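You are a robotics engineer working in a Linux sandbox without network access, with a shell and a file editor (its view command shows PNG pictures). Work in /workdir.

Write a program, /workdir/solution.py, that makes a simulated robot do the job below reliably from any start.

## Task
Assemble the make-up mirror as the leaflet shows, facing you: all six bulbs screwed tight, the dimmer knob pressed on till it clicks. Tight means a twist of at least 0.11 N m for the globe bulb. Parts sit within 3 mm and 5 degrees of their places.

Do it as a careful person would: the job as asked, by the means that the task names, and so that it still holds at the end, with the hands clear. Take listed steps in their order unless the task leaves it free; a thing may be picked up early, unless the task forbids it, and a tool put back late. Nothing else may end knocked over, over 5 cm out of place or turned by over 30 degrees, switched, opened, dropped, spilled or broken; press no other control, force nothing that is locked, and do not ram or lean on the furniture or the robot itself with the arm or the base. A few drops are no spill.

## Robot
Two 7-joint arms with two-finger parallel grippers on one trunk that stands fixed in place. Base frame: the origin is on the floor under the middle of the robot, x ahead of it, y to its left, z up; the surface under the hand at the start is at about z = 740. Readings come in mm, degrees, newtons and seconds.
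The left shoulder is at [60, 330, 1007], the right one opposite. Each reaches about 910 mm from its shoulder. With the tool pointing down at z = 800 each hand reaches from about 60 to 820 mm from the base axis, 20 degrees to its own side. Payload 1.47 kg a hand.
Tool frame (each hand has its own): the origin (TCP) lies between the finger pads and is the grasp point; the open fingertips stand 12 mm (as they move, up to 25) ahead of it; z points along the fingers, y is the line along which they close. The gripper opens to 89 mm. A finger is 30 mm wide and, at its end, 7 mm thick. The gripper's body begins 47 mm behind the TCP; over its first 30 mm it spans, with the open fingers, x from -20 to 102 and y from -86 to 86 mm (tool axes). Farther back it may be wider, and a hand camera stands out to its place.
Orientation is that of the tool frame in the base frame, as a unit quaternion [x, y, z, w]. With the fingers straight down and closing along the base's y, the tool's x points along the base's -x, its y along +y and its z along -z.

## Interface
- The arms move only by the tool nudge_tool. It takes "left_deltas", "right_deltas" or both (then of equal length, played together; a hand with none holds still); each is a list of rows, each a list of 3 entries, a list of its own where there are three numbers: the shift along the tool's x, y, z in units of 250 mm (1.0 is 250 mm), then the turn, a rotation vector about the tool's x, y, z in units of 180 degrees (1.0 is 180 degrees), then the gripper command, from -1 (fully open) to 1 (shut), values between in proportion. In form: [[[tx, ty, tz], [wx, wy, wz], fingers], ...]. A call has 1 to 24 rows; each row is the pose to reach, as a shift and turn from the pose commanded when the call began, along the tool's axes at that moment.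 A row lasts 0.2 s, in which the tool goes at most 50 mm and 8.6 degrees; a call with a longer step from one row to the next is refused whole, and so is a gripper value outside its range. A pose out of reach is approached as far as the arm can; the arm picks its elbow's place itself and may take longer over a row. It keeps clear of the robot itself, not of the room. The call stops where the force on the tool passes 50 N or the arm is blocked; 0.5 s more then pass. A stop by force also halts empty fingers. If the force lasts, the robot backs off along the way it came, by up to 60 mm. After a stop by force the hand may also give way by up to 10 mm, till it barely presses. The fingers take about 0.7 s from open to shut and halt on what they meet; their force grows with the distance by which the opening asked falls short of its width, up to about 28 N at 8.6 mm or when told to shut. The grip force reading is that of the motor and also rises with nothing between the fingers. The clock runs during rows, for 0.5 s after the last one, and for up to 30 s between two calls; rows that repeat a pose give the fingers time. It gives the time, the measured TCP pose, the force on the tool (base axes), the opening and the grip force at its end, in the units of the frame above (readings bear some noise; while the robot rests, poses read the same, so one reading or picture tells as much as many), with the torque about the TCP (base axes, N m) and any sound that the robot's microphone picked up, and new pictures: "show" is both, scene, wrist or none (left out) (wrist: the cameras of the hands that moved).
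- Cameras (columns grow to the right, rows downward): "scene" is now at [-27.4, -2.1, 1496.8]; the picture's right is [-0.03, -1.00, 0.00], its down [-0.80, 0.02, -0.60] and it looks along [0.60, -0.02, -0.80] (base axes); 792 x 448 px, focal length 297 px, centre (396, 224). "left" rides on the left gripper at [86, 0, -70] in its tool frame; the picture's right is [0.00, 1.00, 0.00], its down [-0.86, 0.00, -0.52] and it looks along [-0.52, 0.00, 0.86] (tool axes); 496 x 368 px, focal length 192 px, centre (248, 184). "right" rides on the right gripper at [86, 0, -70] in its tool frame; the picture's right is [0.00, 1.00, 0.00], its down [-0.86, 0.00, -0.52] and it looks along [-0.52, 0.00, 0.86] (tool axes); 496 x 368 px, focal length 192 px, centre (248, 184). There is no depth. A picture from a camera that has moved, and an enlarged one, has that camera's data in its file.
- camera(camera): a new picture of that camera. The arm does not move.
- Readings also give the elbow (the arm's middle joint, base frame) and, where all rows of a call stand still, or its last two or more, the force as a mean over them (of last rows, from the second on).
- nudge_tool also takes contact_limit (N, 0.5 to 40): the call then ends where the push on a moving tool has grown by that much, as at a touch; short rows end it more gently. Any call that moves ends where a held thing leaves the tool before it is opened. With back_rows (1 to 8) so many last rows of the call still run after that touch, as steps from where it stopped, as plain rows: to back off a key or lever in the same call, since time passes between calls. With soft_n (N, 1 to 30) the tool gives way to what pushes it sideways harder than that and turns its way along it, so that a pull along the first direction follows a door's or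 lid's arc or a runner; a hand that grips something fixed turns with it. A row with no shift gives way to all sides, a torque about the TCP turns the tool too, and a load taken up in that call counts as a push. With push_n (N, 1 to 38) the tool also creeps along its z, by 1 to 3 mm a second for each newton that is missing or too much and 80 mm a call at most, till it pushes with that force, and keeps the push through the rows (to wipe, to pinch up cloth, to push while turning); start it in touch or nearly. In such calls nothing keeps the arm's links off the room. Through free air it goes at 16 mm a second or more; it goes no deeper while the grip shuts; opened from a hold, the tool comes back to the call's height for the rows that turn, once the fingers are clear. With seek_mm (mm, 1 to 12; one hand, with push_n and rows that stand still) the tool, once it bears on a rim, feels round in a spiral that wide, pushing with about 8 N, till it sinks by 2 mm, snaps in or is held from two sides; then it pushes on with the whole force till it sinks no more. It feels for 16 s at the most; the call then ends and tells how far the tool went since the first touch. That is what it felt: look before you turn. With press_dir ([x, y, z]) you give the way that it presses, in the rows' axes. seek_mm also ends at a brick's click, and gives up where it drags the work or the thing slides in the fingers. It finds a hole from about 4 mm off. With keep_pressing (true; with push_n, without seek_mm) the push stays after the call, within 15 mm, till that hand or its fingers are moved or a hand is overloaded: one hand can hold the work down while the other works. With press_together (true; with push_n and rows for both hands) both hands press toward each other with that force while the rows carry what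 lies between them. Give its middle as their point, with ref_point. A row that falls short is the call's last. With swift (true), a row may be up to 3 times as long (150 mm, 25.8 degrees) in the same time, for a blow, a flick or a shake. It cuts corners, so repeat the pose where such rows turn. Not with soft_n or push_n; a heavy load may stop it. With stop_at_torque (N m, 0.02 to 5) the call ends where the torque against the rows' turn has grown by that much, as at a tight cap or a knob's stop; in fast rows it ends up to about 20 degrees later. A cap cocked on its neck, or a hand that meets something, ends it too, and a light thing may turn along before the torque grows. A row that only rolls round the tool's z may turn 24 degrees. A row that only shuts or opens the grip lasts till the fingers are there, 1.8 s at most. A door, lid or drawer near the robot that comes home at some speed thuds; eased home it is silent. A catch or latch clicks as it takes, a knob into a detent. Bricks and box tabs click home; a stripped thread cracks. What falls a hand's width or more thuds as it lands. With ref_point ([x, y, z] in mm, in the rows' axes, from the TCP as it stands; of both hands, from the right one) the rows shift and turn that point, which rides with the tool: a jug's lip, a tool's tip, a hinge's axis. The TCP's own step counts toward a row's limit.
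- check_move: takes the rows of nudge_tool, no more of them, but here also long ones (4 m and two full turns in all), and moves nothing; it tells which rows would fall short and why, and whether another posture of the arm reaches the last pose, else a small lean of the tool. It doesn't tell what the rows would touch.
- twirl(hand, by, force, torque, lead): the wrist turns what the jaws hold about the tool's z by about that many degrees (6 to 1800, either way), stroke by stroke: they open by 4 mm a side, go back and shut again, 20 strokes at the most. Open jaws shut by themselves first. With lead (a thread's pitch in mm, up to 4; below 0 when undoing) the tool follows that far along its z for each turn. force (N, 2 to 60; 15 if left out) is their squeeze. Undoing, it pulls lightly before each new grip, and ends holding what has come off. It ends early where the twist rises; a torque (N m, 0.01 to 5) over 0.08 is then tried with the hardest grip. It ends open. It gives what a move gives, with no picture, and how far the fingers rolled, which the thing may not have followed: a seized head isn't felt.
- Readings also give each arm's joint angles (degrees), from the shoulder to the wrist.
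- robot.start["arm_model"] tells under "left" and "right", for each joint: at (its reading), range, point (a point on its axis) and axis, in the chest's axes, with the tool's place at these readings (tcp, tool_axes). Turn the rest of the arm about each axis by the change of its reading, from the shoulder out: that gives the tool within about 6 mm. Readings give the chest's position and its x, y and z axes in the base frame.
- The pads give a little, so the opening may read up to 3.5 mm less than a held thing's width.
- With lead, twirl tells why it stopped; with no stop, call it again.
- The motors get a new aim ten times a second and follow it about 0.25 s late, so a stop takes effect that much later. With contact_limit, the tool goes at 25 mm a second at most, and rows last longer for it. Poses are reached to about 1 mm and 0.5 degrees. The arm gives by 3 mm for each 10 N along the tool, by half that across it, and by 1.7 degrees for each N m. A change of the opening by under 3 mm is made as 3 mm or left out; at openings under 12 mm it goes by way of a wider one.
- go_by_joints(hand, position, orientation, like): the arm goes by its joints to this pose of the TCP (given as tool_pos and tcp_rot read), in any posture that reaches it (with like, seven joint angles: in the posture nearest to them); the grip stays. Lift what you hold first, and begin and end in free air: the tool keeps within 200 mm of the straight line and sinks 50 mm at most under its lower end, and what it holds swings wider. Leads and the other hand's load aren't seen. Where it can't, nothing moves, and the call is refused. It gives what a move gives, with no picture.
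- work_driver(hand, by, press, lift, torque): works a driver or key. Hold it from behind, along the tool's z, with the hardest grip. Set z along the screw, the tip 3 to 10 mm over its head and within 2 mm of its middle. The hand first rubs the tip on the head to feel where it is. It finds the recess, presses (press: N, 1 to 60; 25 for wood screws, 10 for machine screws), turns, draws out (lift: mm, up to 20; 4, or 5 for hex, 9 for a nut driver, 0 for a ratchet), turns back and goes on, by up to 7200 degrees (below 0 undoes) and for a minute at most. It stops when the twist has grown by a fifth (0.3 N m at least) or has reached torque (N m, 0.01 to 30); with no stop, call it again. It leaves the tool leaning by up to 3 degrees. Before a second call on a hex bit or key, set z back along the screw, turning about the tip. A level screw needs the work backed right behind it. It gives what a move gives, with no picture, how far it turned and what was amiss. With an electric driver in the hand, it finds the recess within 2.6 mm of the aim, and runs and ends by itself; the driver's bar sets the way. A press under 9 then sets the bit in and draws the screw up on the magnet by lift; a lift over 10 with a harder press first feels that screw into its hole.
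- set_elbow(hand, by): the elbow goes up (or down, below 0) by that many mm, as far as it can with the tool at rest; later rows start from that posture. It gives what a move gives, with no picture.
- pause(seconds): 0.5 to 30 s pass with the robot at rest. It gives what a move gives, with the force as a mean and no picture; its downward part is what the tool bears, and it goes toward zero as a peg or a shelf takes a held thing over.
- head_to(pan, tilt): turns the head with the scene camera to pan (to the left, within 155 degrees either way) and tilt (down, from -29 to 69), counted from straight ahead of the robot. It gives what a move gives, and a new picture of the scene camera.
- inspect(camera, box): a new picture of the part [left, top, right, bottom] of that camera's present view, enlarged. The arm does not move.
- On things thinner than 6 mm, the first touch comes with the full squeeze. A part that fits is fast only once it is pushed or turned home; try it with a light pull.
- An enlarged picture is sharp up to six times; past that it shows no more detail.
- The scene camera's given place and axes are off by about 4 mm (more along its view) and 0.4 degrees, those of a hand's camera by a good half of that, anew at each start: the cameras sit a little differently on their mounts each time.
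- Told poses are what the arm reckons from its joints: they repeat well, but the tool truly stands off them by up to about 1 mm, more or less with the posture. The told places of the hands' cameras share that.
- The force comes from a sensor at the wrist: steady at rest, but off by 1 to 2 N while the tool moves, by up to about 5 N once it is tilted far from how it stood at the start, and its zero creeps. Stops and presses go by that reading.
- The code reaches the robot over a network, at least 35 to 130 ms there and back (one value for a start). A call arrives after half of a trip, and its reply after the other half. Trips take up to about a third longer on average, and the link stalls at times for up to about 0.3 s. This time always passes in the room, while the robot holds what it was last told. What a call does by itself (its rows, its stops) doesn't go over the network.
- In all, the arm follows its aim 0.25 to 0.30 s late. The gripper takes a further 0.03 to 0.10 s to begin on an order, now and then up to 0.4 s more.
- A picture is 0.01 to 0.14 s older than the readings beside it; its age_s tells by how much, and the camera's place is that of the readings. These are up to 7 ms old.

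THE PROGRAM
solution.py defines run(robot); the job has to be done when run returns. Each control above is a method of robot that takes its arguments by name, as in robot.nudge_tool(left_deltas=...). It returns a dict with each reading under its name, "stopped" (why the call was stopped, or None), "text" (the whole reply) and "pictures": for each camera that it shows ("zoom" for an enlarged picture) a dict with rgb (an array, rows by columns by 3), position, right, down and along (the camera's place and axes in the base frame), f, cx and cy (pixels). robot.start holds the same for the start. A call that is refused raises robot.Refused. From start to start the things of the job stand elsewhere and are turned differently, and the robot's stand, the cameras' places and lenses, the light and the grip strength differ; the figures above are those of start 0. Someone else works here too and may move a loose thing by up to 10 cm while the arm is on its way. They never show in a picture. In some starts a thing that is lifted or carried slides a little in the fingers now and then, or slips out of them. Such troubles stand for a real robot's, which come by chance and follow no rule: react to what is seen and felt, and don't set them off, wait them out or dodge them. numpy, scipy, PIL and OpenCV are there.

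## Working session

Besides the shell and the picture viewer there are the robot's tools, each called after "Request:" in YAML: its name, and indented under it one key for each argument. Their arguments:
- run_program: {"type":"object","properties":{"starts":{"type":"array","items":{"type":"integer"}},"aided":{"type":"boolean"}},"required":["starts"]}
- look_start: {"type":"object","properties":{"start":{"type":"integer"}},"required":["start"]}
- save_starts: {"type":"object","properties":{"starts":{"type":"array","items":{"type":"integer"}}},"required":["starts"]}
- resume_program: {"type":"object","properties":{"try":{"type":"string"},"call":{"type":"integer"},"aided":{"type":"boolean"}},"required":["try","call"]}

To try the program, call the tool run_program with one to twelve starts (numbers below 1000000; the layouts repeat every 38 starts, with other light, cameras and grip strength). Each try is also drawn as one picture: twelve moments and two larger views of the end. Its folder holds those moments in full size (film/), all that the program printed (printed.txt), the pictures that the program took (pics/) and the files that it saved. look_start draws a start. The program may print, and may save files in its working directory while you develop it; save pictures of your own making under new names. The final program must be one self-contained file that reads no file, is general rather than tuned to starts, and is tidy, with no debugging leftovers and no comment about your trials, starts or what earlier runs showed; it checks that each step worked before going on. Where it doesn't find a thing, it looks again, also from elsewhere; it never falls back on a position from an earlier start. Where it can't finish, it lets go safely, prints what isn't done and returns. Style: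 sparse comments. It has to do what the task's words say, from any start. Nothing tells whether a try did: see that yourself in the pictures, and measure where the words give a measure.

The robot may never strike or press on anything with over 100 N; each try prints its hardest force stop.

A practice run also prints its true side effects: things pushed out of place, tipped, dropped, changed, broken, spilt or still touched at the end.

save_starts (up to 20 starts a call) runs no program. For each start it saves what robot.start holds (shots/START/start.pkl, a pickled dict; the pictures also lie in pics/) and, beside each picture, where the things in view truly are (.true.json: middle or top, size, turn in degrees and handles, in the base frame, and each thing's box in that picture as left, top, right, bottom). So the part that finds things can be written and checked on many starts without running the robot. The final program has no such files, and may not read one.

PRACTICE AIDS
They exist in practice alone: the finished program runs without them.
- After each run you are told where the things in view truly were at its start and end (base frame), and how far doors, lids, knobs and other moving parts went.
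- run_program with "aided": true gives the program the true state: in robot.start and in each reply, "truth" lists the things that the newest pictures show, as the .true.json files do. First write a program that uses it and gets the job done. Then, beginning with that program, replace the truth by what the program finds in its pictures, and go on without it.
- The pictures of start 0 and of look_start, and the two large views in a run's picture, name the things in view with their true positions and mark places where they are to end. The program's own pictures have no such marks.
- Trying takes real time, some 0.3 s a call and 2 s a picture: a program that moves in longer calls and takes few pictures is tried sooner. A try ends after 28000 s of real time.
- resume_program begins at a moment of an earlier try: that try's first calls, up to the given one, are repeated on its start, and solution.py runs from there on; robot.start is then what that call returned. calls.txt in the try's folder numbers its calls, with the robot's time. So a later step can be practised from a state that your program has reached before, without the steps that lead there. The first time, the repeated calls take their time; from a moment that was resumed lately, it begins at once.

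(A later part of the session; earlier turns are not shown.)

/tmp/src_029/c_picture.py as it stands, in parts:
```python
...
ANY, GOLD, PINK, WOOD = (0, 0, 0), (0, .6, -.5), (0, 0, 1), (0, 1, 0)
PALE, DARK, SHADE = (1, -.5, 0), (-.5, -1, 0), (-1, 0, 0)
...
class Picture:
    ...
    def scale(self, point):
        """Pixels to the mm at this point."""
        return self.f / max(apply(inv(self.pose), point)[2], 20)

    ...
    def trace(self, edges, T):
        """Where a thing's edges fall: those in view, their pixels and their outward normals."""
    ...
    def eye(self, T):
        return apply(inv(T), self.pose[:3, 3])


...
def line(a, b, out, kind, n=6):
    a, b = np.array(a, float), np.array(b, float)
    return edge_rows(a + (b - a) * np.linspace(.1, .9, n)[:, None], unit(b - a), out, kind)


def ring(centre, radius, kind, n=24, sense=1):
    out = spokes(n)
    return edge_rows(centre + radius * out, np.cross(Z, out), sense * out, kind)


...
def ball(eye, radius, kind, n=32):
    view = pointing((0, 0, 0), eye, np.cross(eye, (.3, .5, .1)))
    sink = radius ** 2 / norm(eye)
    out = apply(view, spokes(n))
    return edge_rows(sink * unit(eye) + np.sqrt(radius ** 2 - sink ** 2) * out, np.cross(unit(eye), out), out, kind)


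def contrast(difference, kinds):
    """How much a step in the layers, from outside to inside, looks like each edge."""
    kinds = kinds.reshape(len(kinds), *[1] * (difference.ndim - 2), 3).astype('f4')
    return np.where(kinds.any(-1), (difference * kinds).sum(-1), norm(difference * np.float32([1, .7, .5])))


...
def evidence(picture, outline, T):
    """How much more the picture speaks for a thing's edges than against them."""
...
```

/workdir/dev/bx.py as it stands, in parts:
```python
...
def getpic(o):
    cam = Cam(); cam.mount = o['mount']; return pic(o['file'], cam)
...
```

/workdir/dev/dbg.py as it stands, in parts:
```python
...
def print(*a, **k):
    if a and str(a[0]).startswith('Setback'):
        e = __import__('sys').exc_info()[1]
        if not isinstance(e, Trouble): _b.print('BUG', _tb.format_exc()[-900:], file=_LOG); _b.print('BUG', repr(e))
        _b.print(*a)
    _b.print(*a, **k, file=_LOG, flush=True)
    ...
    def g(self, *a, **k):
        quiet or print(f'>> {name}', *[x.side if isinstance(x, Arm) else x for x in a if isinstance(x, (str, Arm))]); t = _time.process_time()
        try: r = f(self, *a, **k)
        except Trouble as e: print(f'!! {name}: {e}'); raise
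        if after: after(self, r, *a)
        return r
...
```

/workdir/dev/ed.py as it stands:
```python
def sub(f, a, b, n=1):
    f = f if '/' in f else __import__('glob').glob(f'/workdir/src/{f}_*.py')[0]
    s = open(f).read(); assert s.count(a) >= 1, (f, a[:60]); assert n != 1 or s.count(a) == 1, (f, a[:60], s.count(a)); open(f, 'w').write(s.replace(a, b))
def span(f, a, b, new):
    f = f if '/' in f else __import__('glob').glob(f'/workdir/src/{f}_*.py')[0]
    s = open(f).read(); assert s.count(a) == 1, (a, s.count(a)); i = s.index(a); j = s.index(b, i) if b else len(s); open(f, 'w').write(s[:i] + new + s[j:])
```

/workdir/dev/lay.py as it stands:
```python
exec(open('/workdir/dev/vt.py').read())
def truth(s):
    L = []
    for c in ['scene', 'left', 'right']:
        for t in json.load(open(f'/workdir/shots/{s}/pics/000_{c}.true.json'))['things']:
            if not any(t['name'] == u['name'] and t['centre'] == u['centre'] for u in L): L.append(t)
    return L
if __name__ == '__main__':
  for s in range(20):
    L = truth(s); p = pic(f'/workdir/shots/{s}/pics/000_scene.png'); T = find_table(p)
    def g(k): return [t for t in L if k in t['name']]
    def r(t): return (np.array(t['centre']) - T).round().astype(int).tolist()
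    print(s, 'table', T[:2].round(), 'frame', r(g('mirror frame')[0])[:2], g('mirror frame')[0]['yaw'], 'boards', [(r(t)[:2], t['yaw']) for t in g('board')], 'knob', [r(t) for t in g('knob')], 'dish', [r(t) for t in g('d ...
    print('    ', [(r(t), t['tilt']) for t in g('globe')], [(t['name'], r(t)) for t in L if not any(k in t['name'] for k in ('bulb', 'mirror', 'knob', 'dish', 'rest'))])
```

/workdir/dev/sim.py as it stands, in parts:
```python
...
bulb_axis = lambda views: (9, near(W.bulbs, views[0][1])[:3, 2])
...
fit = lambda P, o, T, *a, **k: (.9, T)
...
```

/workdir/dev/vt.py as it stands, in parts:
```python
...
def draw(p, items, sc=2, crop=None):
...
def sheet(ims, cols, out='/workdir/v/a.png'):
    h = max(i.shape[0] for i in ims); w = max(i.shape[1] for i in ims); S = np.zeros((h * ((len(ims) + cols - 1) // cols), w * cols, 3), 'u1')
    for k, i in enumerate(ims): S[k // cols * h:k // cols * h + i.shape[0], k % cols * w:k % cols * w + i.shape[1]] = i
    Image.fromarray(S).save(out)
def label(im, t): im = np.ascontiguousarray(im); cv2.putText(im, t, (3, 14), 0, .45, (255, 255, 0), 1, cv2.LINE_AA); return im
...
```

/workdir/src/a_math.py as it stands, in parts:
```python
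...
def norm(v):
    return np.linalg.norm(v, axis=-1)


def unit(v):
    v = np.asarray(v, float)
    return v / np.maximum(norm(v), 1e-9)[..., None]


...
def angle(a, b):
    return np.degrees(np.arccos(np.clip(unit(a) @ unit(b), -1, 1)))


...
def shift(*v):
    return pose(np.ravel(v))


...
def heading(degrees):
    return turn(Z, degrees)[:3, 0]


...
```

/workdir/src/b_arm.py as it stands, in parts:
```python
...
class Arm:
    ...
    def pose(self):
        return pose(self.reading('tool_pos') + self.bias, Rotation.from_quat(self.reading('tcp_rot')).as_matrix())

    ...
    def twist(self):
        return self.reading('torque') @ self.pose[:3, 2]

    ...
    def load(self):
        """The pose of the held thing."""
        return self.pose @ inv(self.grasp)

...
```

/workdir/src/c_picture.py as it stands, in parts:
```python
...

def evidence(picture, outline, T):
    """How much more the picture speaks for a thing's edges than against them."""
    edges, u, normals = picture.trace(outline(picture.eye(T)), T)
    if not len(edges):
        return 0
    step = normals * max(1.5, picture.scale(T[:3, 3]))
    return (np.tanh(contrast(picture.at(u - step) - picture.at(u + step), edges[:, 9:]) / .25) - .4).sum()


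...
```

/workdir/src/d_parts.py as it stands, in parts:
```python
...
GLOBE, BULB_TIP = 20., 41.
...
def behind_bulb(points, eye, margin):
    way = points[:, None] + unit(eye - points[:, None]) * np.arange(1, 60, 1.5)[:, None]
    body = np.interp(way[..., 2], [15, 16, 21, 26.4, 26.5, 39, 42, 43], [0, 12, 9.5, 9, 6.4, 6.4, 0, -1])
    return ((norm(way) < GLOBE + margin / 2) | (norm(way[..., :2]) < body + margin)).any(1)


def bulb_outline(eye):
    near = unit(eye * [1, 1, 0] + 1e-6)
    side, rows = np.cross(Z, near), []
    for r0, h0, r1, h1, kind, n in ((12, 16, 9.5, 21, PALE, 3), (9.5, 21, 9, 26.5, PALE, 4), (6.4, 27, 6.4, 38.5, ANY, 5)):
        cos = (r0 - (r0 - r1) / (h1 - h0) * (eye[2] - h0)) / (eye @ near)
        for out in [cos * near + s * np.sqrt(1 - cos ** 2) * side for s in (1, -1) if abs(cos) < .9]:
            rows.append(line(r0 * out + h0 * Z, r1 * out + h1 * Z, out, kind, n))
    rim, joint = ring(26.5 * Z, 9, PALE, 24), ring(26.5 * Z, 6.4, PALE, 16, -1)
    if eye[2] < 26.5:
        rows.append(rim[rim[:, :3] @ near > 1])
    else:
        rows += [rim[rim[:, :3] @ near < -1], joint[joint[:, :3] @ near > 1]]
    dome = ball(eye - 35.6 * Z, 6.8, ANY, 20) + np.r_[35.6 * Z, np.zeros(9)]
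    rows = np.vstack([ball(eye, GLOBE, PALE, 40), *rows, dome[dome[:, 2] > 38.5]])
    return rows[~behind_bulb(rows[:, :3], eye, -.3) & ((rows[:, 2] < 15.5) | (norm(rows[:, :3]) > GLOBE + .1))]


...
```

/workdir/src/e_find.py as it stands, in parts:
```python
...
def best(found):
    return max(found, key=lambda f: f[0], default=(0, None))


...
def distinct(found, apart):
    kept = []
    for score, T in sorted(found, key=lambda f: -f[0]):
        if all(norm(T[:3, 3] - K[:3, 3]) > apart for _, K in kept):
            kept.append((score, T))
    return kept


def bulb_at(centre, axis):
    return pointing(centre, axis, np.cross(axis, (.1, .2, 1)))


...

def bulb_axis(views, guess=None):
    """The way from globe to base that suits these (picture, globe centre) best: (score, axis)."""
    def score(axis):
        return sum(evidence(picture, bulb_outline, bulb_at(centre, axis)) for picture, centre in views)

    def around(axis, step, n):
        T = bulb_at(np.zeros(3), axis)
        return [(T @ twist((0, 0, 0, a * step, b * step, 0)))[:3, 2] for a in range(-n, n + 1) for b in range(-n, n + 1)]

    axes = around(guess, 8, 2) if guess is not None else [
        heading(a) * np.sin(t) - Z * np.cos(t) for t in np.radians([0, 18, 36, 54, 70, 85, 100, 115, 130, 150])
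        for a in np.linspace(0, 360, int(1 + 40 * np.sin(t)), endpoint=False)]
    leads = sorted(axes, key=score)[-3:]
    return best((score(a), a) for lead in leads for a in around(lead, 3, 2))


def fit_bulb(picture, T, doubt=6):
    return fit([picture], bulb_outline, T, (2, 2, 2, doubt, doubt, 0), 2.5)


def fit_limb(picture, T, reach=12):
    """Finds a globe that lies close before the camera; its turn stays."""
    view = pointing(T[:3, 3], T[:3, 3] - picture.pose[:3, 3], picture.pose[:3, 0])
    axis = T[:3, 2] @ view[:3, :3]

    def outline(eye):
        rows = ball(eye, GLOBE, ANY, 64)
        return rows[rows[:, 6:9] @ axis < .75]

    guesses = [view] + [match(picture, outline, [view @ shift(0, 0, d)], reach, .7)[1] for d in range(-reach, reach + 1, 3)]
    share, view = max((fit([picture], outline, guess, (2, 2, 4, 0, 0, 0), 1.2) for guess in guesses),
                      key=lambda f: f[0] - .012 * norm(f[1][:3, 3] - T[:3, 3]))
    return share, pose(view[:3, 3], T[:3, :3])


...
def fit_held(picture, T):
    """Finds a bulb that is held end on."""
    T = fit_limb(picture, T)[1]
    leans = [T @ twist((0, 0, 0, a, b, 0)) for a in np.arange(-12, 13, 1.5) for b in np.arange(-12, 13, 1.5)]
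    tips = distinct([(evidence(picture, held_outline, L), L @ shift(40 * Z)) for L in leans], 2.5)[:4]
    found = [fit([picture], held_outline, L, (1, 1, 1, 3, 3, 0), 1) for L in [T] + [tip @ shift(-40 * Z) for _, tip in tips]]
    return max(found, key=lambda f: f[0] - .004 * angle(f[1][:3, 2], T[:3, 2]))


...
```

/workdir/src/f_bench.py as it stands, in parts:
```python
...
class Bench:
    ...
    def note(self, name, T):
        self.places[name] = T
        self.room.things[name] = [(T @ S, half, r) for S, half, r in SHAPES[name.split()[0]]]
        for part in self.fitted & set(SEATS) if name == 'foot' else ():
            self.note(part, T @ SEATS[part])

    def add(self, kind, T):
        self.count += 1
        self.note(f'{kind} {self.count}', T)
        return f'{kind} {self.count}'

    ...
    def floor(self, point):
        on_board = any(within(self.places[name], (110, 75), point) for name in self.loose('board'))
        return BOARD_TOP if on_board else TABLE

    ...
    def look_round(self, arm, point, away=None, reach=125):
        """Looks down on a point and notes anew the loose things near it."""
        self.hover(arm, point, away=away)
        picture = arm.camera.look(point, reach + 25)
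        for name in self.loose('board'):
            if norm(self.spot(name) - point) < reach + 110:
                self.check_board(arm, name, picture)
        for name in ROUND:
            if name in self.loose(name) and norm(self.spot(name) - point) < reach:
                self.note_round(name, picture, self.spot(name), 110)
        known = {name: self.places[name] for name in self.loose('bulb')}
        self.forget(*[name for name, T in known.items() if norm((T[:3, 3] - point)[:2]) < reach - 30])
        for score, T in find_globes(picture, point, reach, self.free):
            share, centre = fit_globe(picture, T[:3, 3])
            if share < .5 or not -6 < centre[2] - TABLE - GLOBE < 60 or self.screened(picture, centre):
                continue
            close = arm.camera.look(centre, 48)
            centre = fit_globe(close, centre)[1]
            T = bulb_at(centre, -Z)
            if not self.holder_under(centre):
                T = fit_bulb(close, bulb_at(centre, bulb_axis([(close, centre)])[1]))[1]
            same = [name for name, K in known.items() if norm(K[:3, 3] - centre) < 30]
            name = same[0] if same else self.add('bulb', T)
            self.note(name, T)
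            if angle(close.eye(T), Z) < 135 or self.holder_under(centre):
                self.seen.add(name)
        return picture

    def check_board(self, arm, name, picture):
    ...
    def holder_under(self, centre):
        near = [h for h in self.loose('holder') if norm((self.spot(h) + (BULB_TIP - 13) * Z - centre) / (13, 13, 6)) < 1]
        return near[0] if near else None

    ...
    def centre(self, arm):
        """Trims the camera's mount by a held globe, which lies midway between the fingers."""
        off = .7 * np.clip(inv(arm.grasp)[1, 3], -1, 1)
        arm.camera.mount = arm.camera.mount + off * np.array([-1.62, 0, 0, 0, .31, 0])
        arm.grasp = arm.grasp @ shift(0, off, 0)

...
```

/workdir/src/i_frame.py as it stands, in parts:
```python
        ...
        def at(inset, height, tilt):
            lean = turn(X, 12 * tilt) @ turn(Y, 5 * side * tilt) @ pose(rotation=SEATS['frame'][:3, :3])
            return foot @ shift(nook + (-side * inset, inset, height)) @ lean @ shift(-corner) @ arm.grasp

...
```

View /workdir/v/a.png

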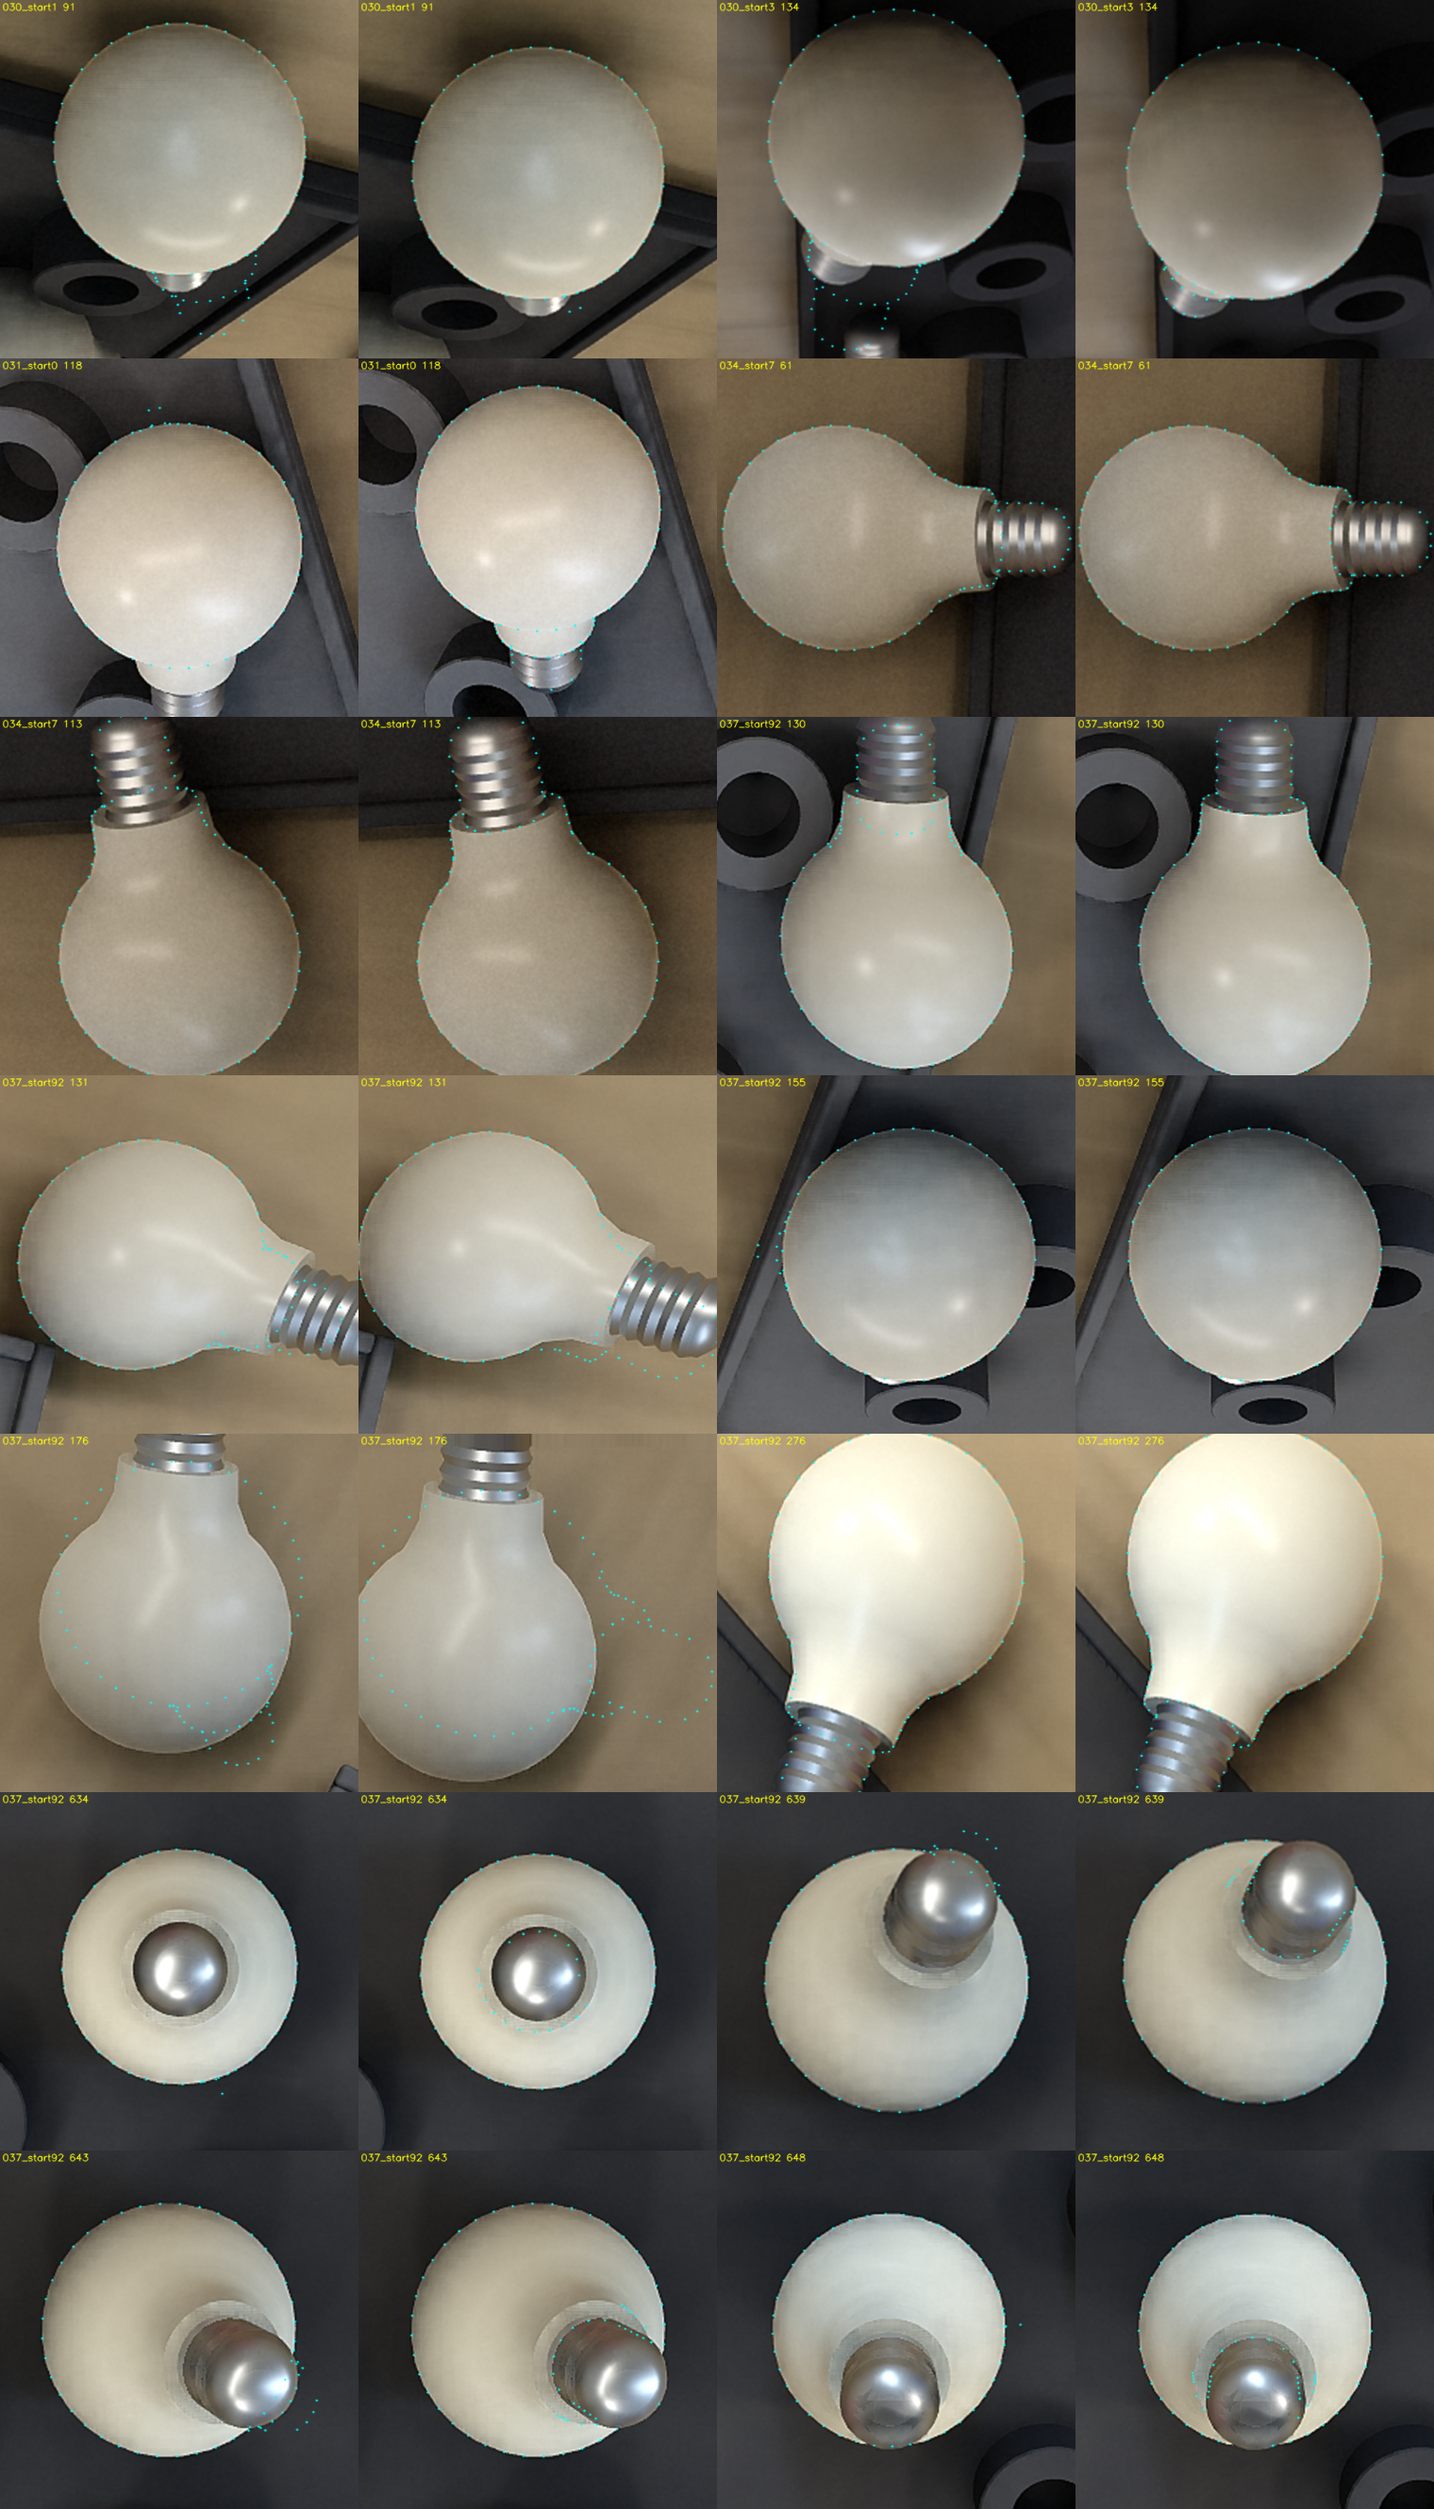

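```bash
cd /workdir && cat > dev/t31.py <<'E'
exec(open('/workdir/dev/bx.py').read())
D = pickle.load(open('/workdir/dev/bulbs.pkl', 'rb'))
def bulb_outline(eye):
    near = unit(eye * [1, 1, 0] + 1e-6)
    side, rows = np.cross(Z, near), []
    for r0, h0, r1, h1, kind, n in ((12, 16, 9.5, 21, PALE, 3), (9.5, 21, 9, 26.5, PALE, 4), (6.4, 27, 6.4, 37, ANY, 5)):
        cos = (r0 - (r0 - r1) / (h1 - h0) * (eye[2] - h0)) / (eye @ near)
        for out in [cos * near + s * np.sqrt(1 - cos ** 2) * side for s in (1, -1) if abs(cos) < .9]:
            rows.append(line(r0 * out + h0 * Z, r1 * out + h1 * Z, out, kind, n))
    rim, joint = ring(26.5 * Z, 9, PALE, 32), ring(26.5 * Z, 6.4, PALE, 20, -1)
    front = rim[:, :3] @ near > 1
    steep = unit(eye - 26.5 * Z)[2]
    if steep < .75:
        rim[front, 6:9] = Z + rim[front, 6:9] * (steep < 0)
        rows.append(rim[front])
    if steep > .1:
        rows += [rim[rim[:, :3] @ near < -1]] * int(steep < .75)
    if steep > .5:
        rows.append(joint[joint[:, :3] @ near > (1 if steep < .97 else -9)])
    dome = ball(eye - 35.6 * Z, 6.8, ANY, 24) + np.r_[35.6 * Z, np.zeros(9)]
    rows = np.vstack([ball(eye, GLOBE, PALE, 40), *rows, dome[dome[:, 2] > 35.5]])
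    return rows[~behind_bulb(rows[:, :3], eye, -.3) & ((rows[:, 2] < 15.5) | (norm(rows[:, :3]) > GLOBE + .1))]
def find_axis(picture, centre):
    axes = [heading(a) * np.sin(t) - Z * np.cos(t) for t in np.radians([0, 18, 36, 54, 70, 85, 100, 115, 130, 148, 165, 180])
            for a in np.linspace(0, 360, int(1 + 40 * np.sin(t)), endpoint=False)]
    tips = distinct([(evidence(picture, bulb_outline, B), B @ shift(40 * Z)) for a in axes for B in [bulb_at(centre, a)]], 9)[:6]
    found = []
    for _, tip in tips:
        B = tip @ shift(-40 * Z)
        B = max((B @ twist((0, 0, 0, a, b, 0)) for a in range(-6, 7, 3) for b in range(-6, 7, 3)), key=lambda B: evidence(picture, bulb_outline, B))
        sh, B = fit_bulb(picture, B)
        found.append((evidence(picture, bulb_outline, B), B, sh))
    return sorted(found, key=lambda f: -f[0])
if __name__ == '__main__':
  odd = [o for i, o in enumerate(D) if (o['tilt'] > 75 or i % 7 == 0) and o['ctx'] != 'check_hold' and o['tilt'] > 10]
  ims = []
  for o in odd:
    p = getpic(o); g = o['globe']; t = time.time()
    F = find_axis(p, g); e, T, sh = F[0]; t = time.time() - t
    rival = [f for f in F if angle(f[1][:3, 2], T[:3, 2]) > 14]
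    view = unit(p.pose[:3, 3] - g); bad = abs(angle(T[:3, 2], -Z) - o['tilt']) > 6 or angle(T[:3, 2], o['axis']) > 15
    mg = e - rival[0][0] if rival else 99
    if bad or mg < 4: print('BAD' if bad else '   ', o['run'], o['call'], o['ctx'][:4], f"tilt {o['tilt']:.0f} est {angle(T[:3, 2], -Z):.0f} err {angle(T[:3, 2], o['axis']):.0f} ev {e:.1f} sh {sh:.2f} margin {mg:.1f} to-view {angle(view, o['axis']):.0f} t {t:.1f}")
    if bad: ims += [label(draw(p, [(bulb_outline, K)], 2, 560), f"{o['run']} {o['call']}") for K in (T, fit_bulb(p, bulb_at(g, o['axis']))[1])]
  print(len(odd)); sheet([cv2.resize(i, (370, 370)) for i in ims[:16]], 4)
E
python3 dev/t31.py
```

```text
    030_start1 46 look tilt 92 est 92 err 5 ev 41.8 sh 0.91 margin 0.8 to-view 84 t 1.1
    030_start1 91 take tilt 92 est 94 err 10 ev 30.4 sh 0.75 margin 0.2 to-view 147 t 1.1
    030_start1 170 look tilt 95 est 94 err 8 ev 38.8 sh 0.84 margin 3.4 to-view 85 t 1.1
BAD 030_start11 111 look tilt 85 est 73 err 16 ev 39.9 sh 0.74 margin 1.2 to-view 90 t 1.1
BAD 030_start3 134 take tilt 90 est 115 err 25 ev 37.1 sh 0.63 margin 4.0 to-view 141 t 1.1
    030_start3 222 take tilt 69 est 69 err 3 ev 43.0 sh 0.96 margin 3.5 to-view 81 t 1.1
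BAD 030_start6 173 look tilt 90 est 61 err 29 ev 45.9 sh 0.73 margin 1.9 to-view 72 t 1.1
BAD 030_start6 246 take tilt 69 est 70 err 22 ev 42.2 sh 0.85 margin 20.6 to-view 112 t 1.1
BAD 031_start0 118 take tilt 79 est 23 err 65 ev 27.7 sh 0.75 margin 1.1 to-view 129 t 1.1
BAD 031_start2 165 look tilt 88 est 76 err 15 ev 36.9 sh 0.69 margin 17.7 to-view 92 t 1.1
BAD 034_start7 61 look tilt 93 est 63 err 30 ev 45.5 sh 0.75 margin 3.6 to-view 70 t 1.1
BAD 034_start7 113 take tilt 93 est 61 err 34 ev 41.2 sh 0.73 margin 3.6 to-view 66 t 1.1
BAD 034_start7 240 take tilt 69 est 58 err 74 ev 33.5 sh 0.72 margin 0.4 to-view 134 t 1.1
    034_start8 61 look tilt 70 est 69 err 2 ev 27.9 sh 0.72 margin 3.3 to-view 86 t 1.1
    036_start48 190 look tilt 90 est 90 err 5 ev 46.6 sh 0.91 margin 2.0 to-view 89 t 1.1
    036_start48 220 look tilt 90 est 91 err 1 ev 45.8 sh 0.90 margin 0.6 to-view 90 t 1.1
    036_start48 229 take tilt 90 est 92 err 3 ev 40.5 sh 0.90 margin 2.9 to-view 100 t 1.1
    036_start50 269 look tilt 92 est 91 err 7 ev 45.4 sh 0.89 margin 0.9 to-view 88 t 1.1
BAD 036_start51 233 look tilt 88 est 82 err 7 ev 44.1 sh 0.77 margin 15.3 to-view 92 t 1.2
    036_start52 74 look tilt 88 est 88 err 3 ev 40.0 sh 0.90 margin 3.5 to-view 67 t 1.1
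BAD 036_start52 395 look tilt 69 est 63 err 6 ev 42.3 sh 0.71 margin 17.7 to-view 103 t 1.1
BAD 037_start91 252 take tilt 88 est 80 err 8 ev 39.0 sh 0.64 margin 15.1 to-view 100 t 1.1
BAD 037_start92 131 look tilt 123 est 78 err 51 ev 29.3 sh 0.60 margin 3.9 to-view 71 t 1.1
BAD 037_start92 155 take tilt 88 est 65 err 46 ev 32.1 sh 0.78 margin 0.4 to-view 152 t 1.1
BAD 037_start92 176 take tilt 123 est 35 err 92 ev 2.7 sh 0.22 margin 3.0 to-view 46 t 1.1
BAD 037_start92 216 take tilt 123 est 116 err 7 ev 29.1 sh 0.73 margin 4.8 to-view 55 t 1.1
BAD 037_start92 276 look tilt 92 est 61 err 31 ev 39.7 sh 0.73 margin 0.0 to-view 70 t 1.1
    037_start92 295 take tilt 92 est 91 err 3 ev 42.8 sh 0.83 margin 3.5 to-view 76 t 1.1
    037_start92 639 look tilt 180 est 179 err 1 ev 29.9 sh 0.71 margin 1.8 to-view 19 t 1.1
    037_start92 643 look tilt 180 est 179 err 1 ev 33.1 sh 0.73 margin 3.3 to-view 20 t 1.1
BAD 037_start93 234 look tilt 88 est 72 err 17 ev 36.8 sh 0.65 margin 2.8 to-view 92 t 1.1
BAD 037_start94 150 look tilt 88 est 81 err 7 ev 40.9 sh 0.79 margin 6.3 to-view 92 t 1.1
87
```

```bash
cd /workdir && python3 - <<'E'
s=open('dev/t31.py').read()
s=s.replace("found.append((evidence(picture, bulb_outline, B), B, sh))","found.append(((sh - .55) * len(bulb_outline(picture.eye(B))) + W * evidence(picture, bulb_outline, B), B, sh))")
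s=s.replace("def find_axis","W = float(sys.argv[1]) if sys.argv[1:] else .3\ndef find_axis")
open('dev/t31.py','w').write(s)
E
python3 dev/t31.py 0.3
```

```text
BAD 030_start1 91 take tilt 92 est 72 err 34 ev 25.8 sh 0.89 margin 1.5 to-view 147 t 1.1
BAD 030_start6 246 take tilt 69 est 70 err 22 ev 37.1 sh 0.85 margin 22.2 to-view 112 t 1.1
BAD 031_start0 118 take tilt 79 est 1 err 80 ev 23.3 sh 0.83 margin 2.3 to-view 129 t 1.1
BAD 037_start92 131 look tilt 123 est 13 err 114 ev 16.7 sh 0.75 margin 1.4 to-view 71 t 1.1
BAD 037_start92 155 take tilt 88 est 30 err 61 ev 25.6 sh 0.87 margin 0.8 to-view 152 t 1.1
BAD 037_start92 176 take tilt 123 est 37 err 149 ev -14.8 sh 0.20 margin 8.8 to-view 46 t 1.1
BAD 037_start92 639 look tilt 180 est 50 err 130 ev 24.0 sh 0.88 margin 0.1 to-view 19 t 1.1
BAD 037_start92 643 look tilt 180 est 30 err 150 ev 23.7 sh 0.93 margin 0.4 to-view 20 t 1.2
BAD 037_start92 648 take tilt 180 est 18 err 162 ev 26.1 sh 0.98 margin 0.0 to-view 15 t 1.1
87
```

View /workdir/v/a.png

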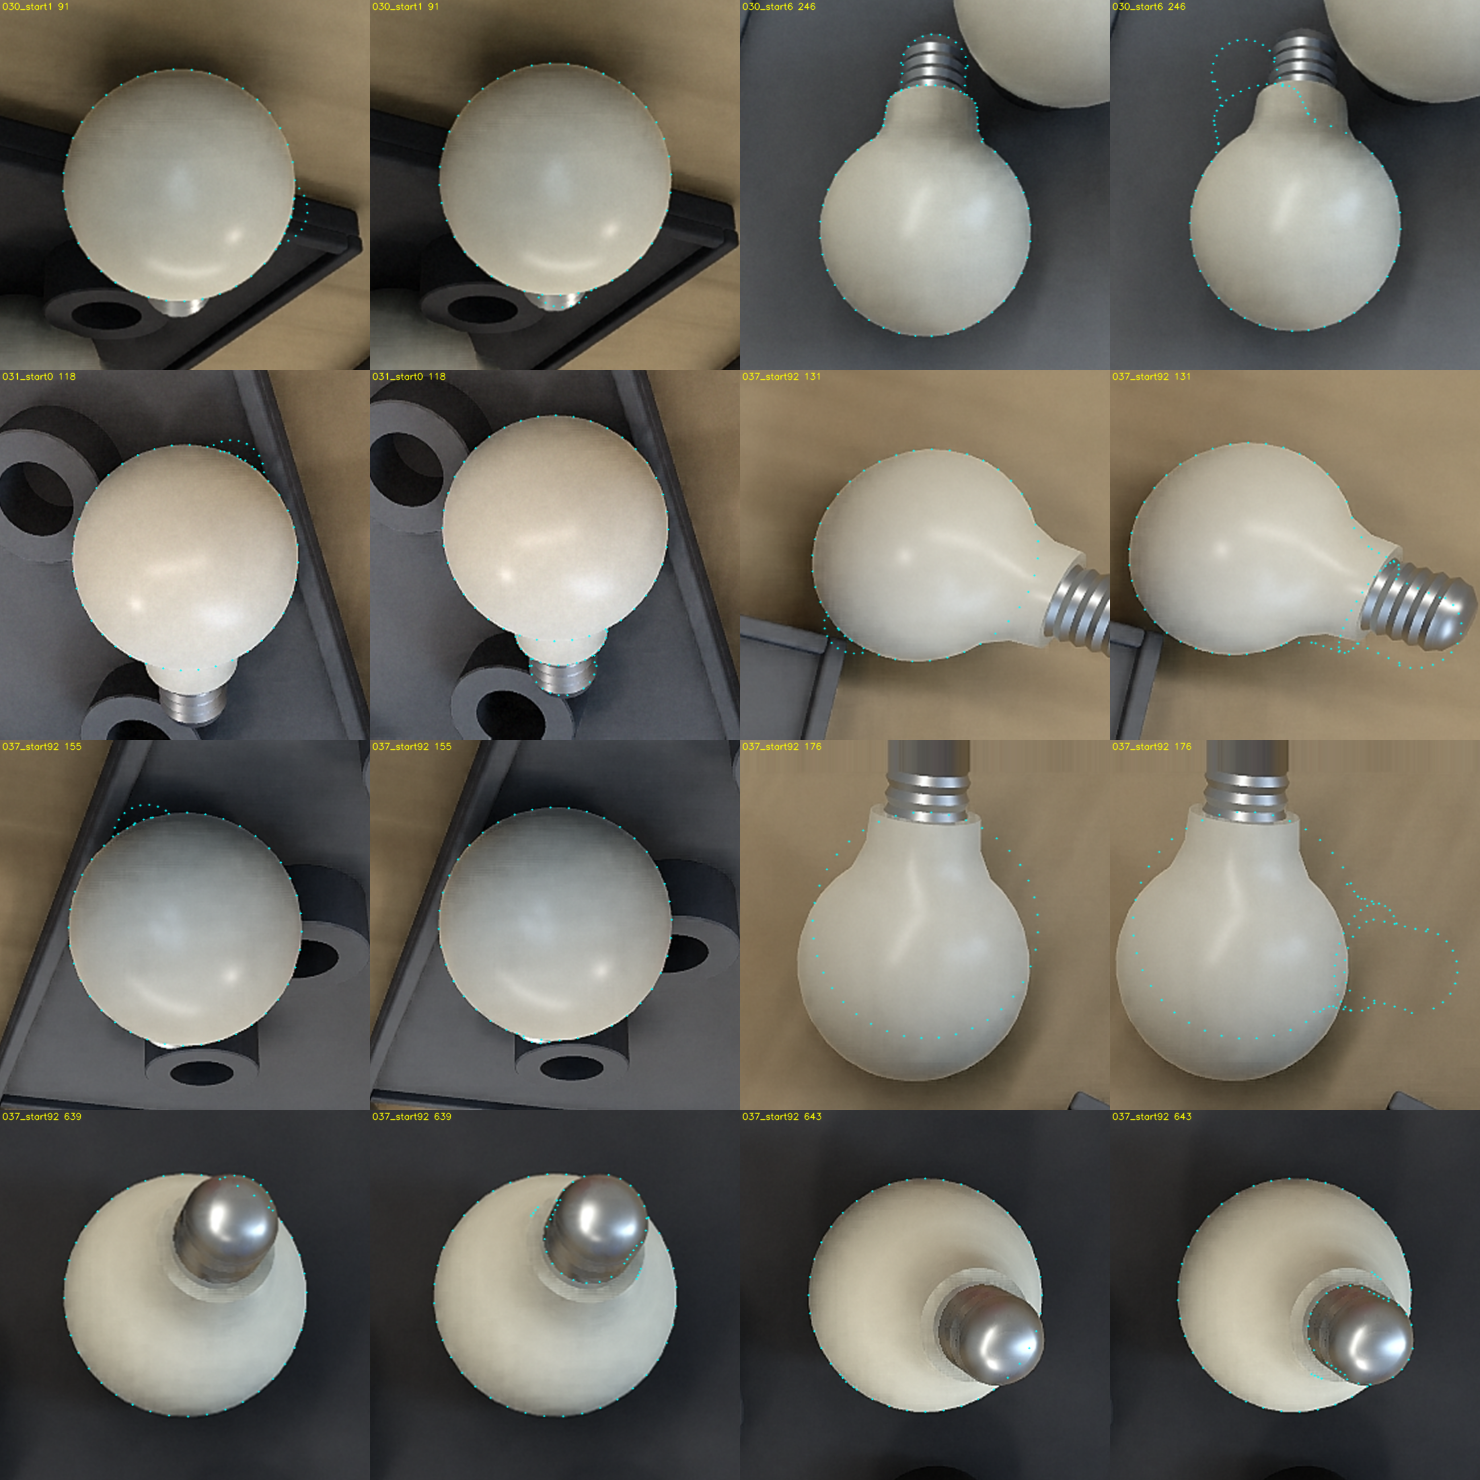

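```bash
cd /workdir && python3 - <<'E'
s=open('dev/t31.py').read()
a=s.index('W = float'); b=s.index("if __name__")
s=s[:a]+'''
def evidence(picture, outline, T, blur=1):
    edges, u, normals = picture.trace(outline(picture.eye(T)), T)
    if not len(edges):
        return 0
    step = normals * max(1.5, blur * picture.scale(T[:3, 3]))
    return (np.tanh(contrast(picture.at(u - step) - picture.at(u + step), edges[:, 9:]) / .25) - .4).sum()
def find_axis(picture, centre, floor):
    def leaning(B, step, n): return [B @ twist((0, 0, 0, a * step, b * step, 0)) for a in range(-n, n + 1) for b in range(-n, n + 1)]
    poses = [bulb_at(centre, heading(a) * np.sin(t) - Z * np.cos(t)) for t in np.radians([0, 18, 36, 54, 70, 85, 100, 115, 130, 148, 165, 180])
             for a in np.linspace(0, 360, int(1 + 40 * np.sin(t)), endpoint=False) if centre[2] - 35 * np.cos(t) > floor + 2]
    found = []
    for _, tip in distinct([(evidence(picture, bulb_outline, B, 2.5), B @ shift(40 * Z)) for B in poses], 9)[:8]:
        share, B = fit_bulb(picture, max(leaning(tip @ shift(-40 * Z), 3, 2), key=lambda B: evidence(picture, bulb_outline, B)))
        found.append(((share - .55) * len(bulb_outline(picture.eye(B))) + .3 * evidence(picture, bulb_outline, B), B, share))
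    return sorted(found, key=lambda f: -f[0])
'''+s[b:]
s=s.replace("F = find_axis(p, g)","F = find_axis(p, g, 748 if g[2] > 764 else 740)").replace("(o['tilt'] > 75 or i % 7 == 0) and o['ctx'] != 'check_hold'","(o['ctx'] == 'look_round' or o['ctx'] == 'take' and o['tilt'] > 75)")
open('dev/t31.py','w').write(s)
E
python3 dev/t31.py
```

```text
BAD 030_start1 91 take tilt 92 est 72 err 34 ev 25.8 sh 0.89 margin 2.1 to-view 147 t 1.1
BAD 030_start3 134 take tilt 90 est 92 err 24 ev 22.2 sh 0.83 margin 2.3 to-view 141 t 1.1
    037_start92 155 take tilt 88 est 94 err 7 ev 27.0 sh 0.87 margin 3.6 to-view 152 t 1.1
BAD 037_start92 176 take tilt 123 est 62 err 134 ev -25.0 sh 0.19 margin 1.0 to-view 46 t 1.1
193
```

View /workdir/v/a.png

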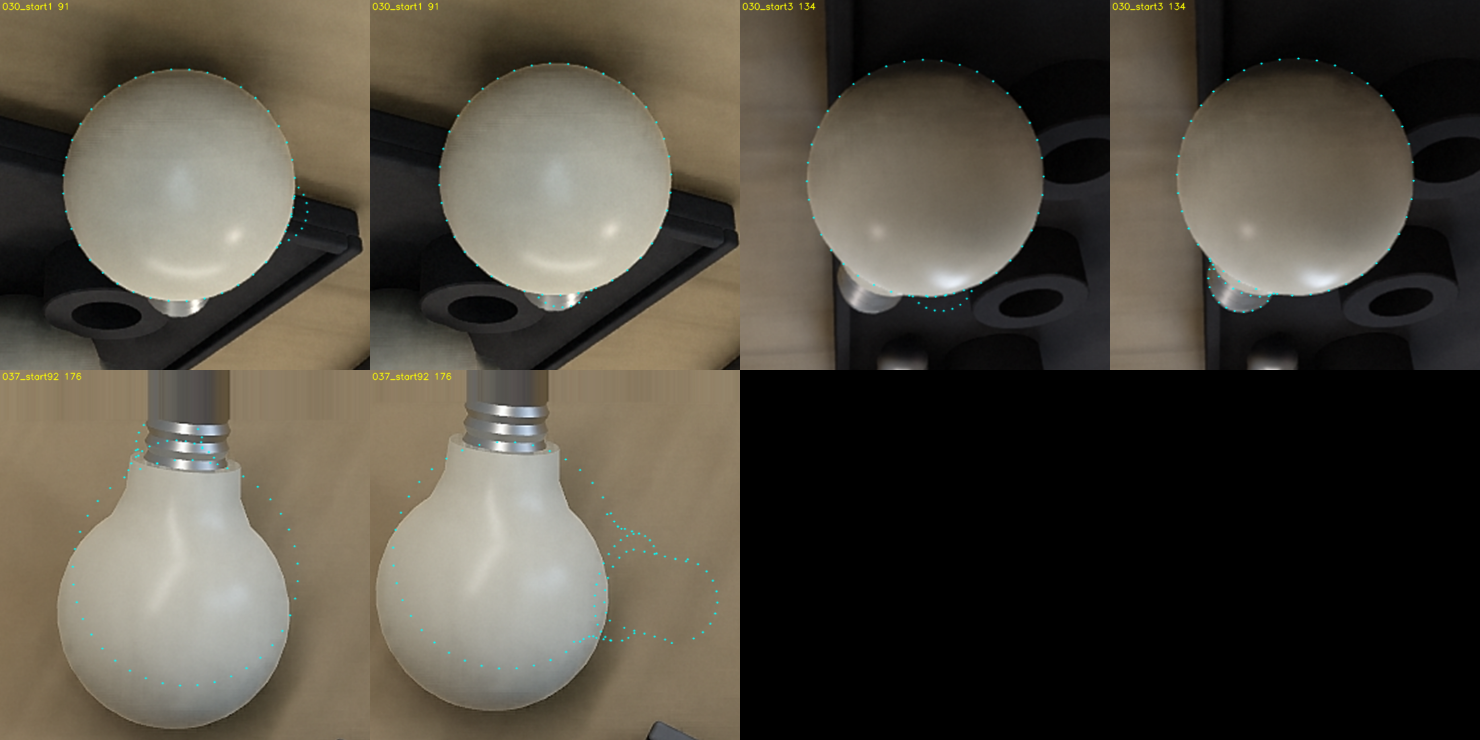

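```bash
cd /workdir && cp -r src /tmp/src_ctx9 && cat dev/ed.py && python3 - <<'E'
exec(open('dev/ed.py').read())
sub('c', '''def evidence(picture, outline, T):''', '''def evidence(picture, outline, T, blur=1):''')
sub('c', '''max(1.5, picture.scale(T[:3, 3]))
    return (np.tanh''', '''max(1.5, blur * picture.scale(T[:3, 3]))
    return (np.tanh''')
span('d', "    rim, joint = ring(26.5 * Z, 9, PALE, 24)", "    return rows[~behind_bulb(rows[:, :3], eye, -.3)", '''    rim, joint, steep = ring(26.5 * Z, 9, PALE, 32), ring(26.5 * Z, 6.4, PALE, 20, -1), unit(eye - 26.5 * Z)[2]
    front, back = rim[rim[:, :3] @ near > 1], rim[rim[:, :3] @ near < -1]
    front[:, 6:9] = Z + front[:, 6:9] * (steep < 0)
    rows += [front] * int(steep < .75) + [back] * int(.1 < steep < .75)
    rows += [joint[(joint[:, :3] @ near > 1) | (steep > .97)]] * int(steep > .5)
    dome = ball(eye - 35.6 * Z, 6.8, ANY, 24) + np.r_[35.6 * Z, np.zeros(9)]
    rows = np.vstack([ball(eye, GLOBE, PALE, 40), *rows, dome[dome[:, 2] > 35.5]])
''')
sub('d', "(6.4, 27, 6.4, 38.5, ANY, 5)", "(6.4, 27, 6.4, 37, ANY, 5)")
span('e', "def bulb_axis(", "def fit_limb(", '''def fit_bulb(picture, T):
    return fit([picture], bulb_outline, T, (2, 2, 2, 6, 6, 0), 2.5)


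def leans(T, step, n):
    return [T @ twist((0, 0, 0, a * step, b * step, 0)) for a in range(-n, n + 1) for b in range(-n, n + 1)]


def find_base(picture, centre, floor):
    """How a bulb lies whose globe has this centre: (whether the picture leaves no doubt, pose)."""
    poses = [bulb_at(centre, heading(a) * np.sin(t) - Z * np.cos(t)) for t in np.radians([180, 165, 148, 130, 115, 100, 85, 70, 54, 36, 18, 0])
             for a in np.linspace(0, 360, int(1 + 40 * np.sin(t)), endpoint=False) if centre[2] - 35 * np.cos(t) > floor + 2]
    found = []
    for _, tip in distinct([(evidence(picture, bulb_outline, B, 2.5), B @ shift(40 * Z)) for B in poses], 9)[:8]:
        share, B = fit_bulb(picture, max(leans(tip @ shift(-40 * Z), 3, 2), key=lambda B: evidence(picture, bulb_outline, B)))
        found.append(((share - .55) * len(bulb_outline(picture.eye(B))) + .3 * evidence(picture, bulb_outline, B), B))
    score, B = best(found)
    rival = best(f for f in found if angle(f[1][:3, 2], B[:3, 2]) > 14)[0]
    return score > max(rival + 4, 15) and angle(picture.eye(B), Z) < 135, B


''')
sub('e', '''    leans = [T @ twist((0, 0, 0, a, b, 0)) for a in np.arange(-12, 13, 1.5) for b in np.arange(-12, 13, 1.5)]
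    tips = distinct([(evidence(picture, held_outline, L), L @ shift(40 * Z)) for L in leans], 2.5)[:4]''', '''    tips = distinct([(evidence(picture, held_outline, L), L @ shift(40 * Z)) for L in leans(T, 1.5, 8)], 2.5)[:4]''')
span('f', "            T = bulb_at(centre, -Z)\n            if not self.holder_under", "        return picture\n", '''            sure, T = (True, bulb_at(centre, -Z)) if self.holder_under(centre) else find_base(close, centre, self.floor(centre))
            same = [name for name, K in known.items() if norm(K[:3, 3] - centre) < 30]
            name = same[0] if same else self.add('bulb', T)
            if sure or name not in self.seen or norm(known[name][:3, 3] - centre) > 5:
                self.seen = self.seen | {name} if sure else self.seen - {name}
            else:
                T = pose(centre, known[name][:3, :3])
            self.note(name, T)
''')
E
sed -n '/def look_round/,/return picture/p' src/f_bench.py; grep -n "bulb_axis\|fit_bulb(" src/*.py dev/sim.py
```

```text
def sub(f, a, b, n=1):
    f = f if '/' in f else __import__('glob').glob(f'/workdir/src/{f}_*.py')[0]
    s = open(f).read(); assert s.count(a) >= 1, (f, a[:60]); assert n != 1 or s.count(a) == 1, (f, a[:60], s.count(a)); open(f, 'w').write(s.replace(a, b))
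def span(f, a, b, new):
    f = f if '/' in f else __import__('glob').glob(f'/workdir/src/{f}_*.py')[0]
    s = open(f).read(); assert s.count(a) == 1, (a, s.count(a)); i = s.index(a); j = s.index(b, i) if b else len(s); open(f, 'w').write(s[:i] + new + s[j:])
    def look_round(self, arm, point, away=None, reach=125):
        """Looks down on a point and notes anew the loose things near it."""
        self.hover(arm, point, away=away)
        picture = arm.camera.look(point, reach + 25)
        for name in self.loose('board'):
            if norm(self.spot(name) - point) < reach + 110:
                self.check_board(arm, name, picture)
        for name in ROUND:
            if name in self.loose(name) and norm(self.spot(name) - point) < reach:
                self.note_round(name, picture, self.spot(name), 110)
        known = {name: self.places[name] for name in self.loose('bulb')}
        self.forget(*[name for name, T in known.items() if norm((T[:3, 3] - point)[:2]) < reach - 30])
        for score, T in find_globes(picture, point, reach, self.free):
            share, centre = fit_globe(picture, T[:3, 3])
            if share < .5 or not -6 < centre[2] - TABLE - GLOBE < 60 or self.screened(picture, centre):
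                continue
            close = arm.camera.look(centre, 48)
            centre = fit_globe(close, centre)[1]
            sure, T = (True, bulb_at(centre, -Z)) if self.holder_under(centre) else find_base(close, centre, self.floor(centre))
            same = [name for name, K in known.items() if norm(K[:3, 3] - centre) < 30]
            name = same[0] if same else self.add('bulb', T)
            if sure or name not in self.seen or norm(known[name][:3, 3] - centre) > 5:
                self.seen = self.seen | {name} if sure else self.seen - {name}
            else:
                T = pose(centre, known[name][:3, :3])
            self.note(name, T)
        return picture
src/e_find.py:126:def fit_bulb(picture, T):
src/e_find.py:140:        share, B = fit_bulb(picture, max(leans(tip @ shift(-40 * Z), 3, 2), key=lambda B: evidence(picture, bulb_outline, B)))
src/j_bulbs.py:133:    def fit_bulb(self):
dev/sim.py:92:bulb_axis = lambda views: (9, near(W.bulbs, views[0][1])[:3, 2])
```

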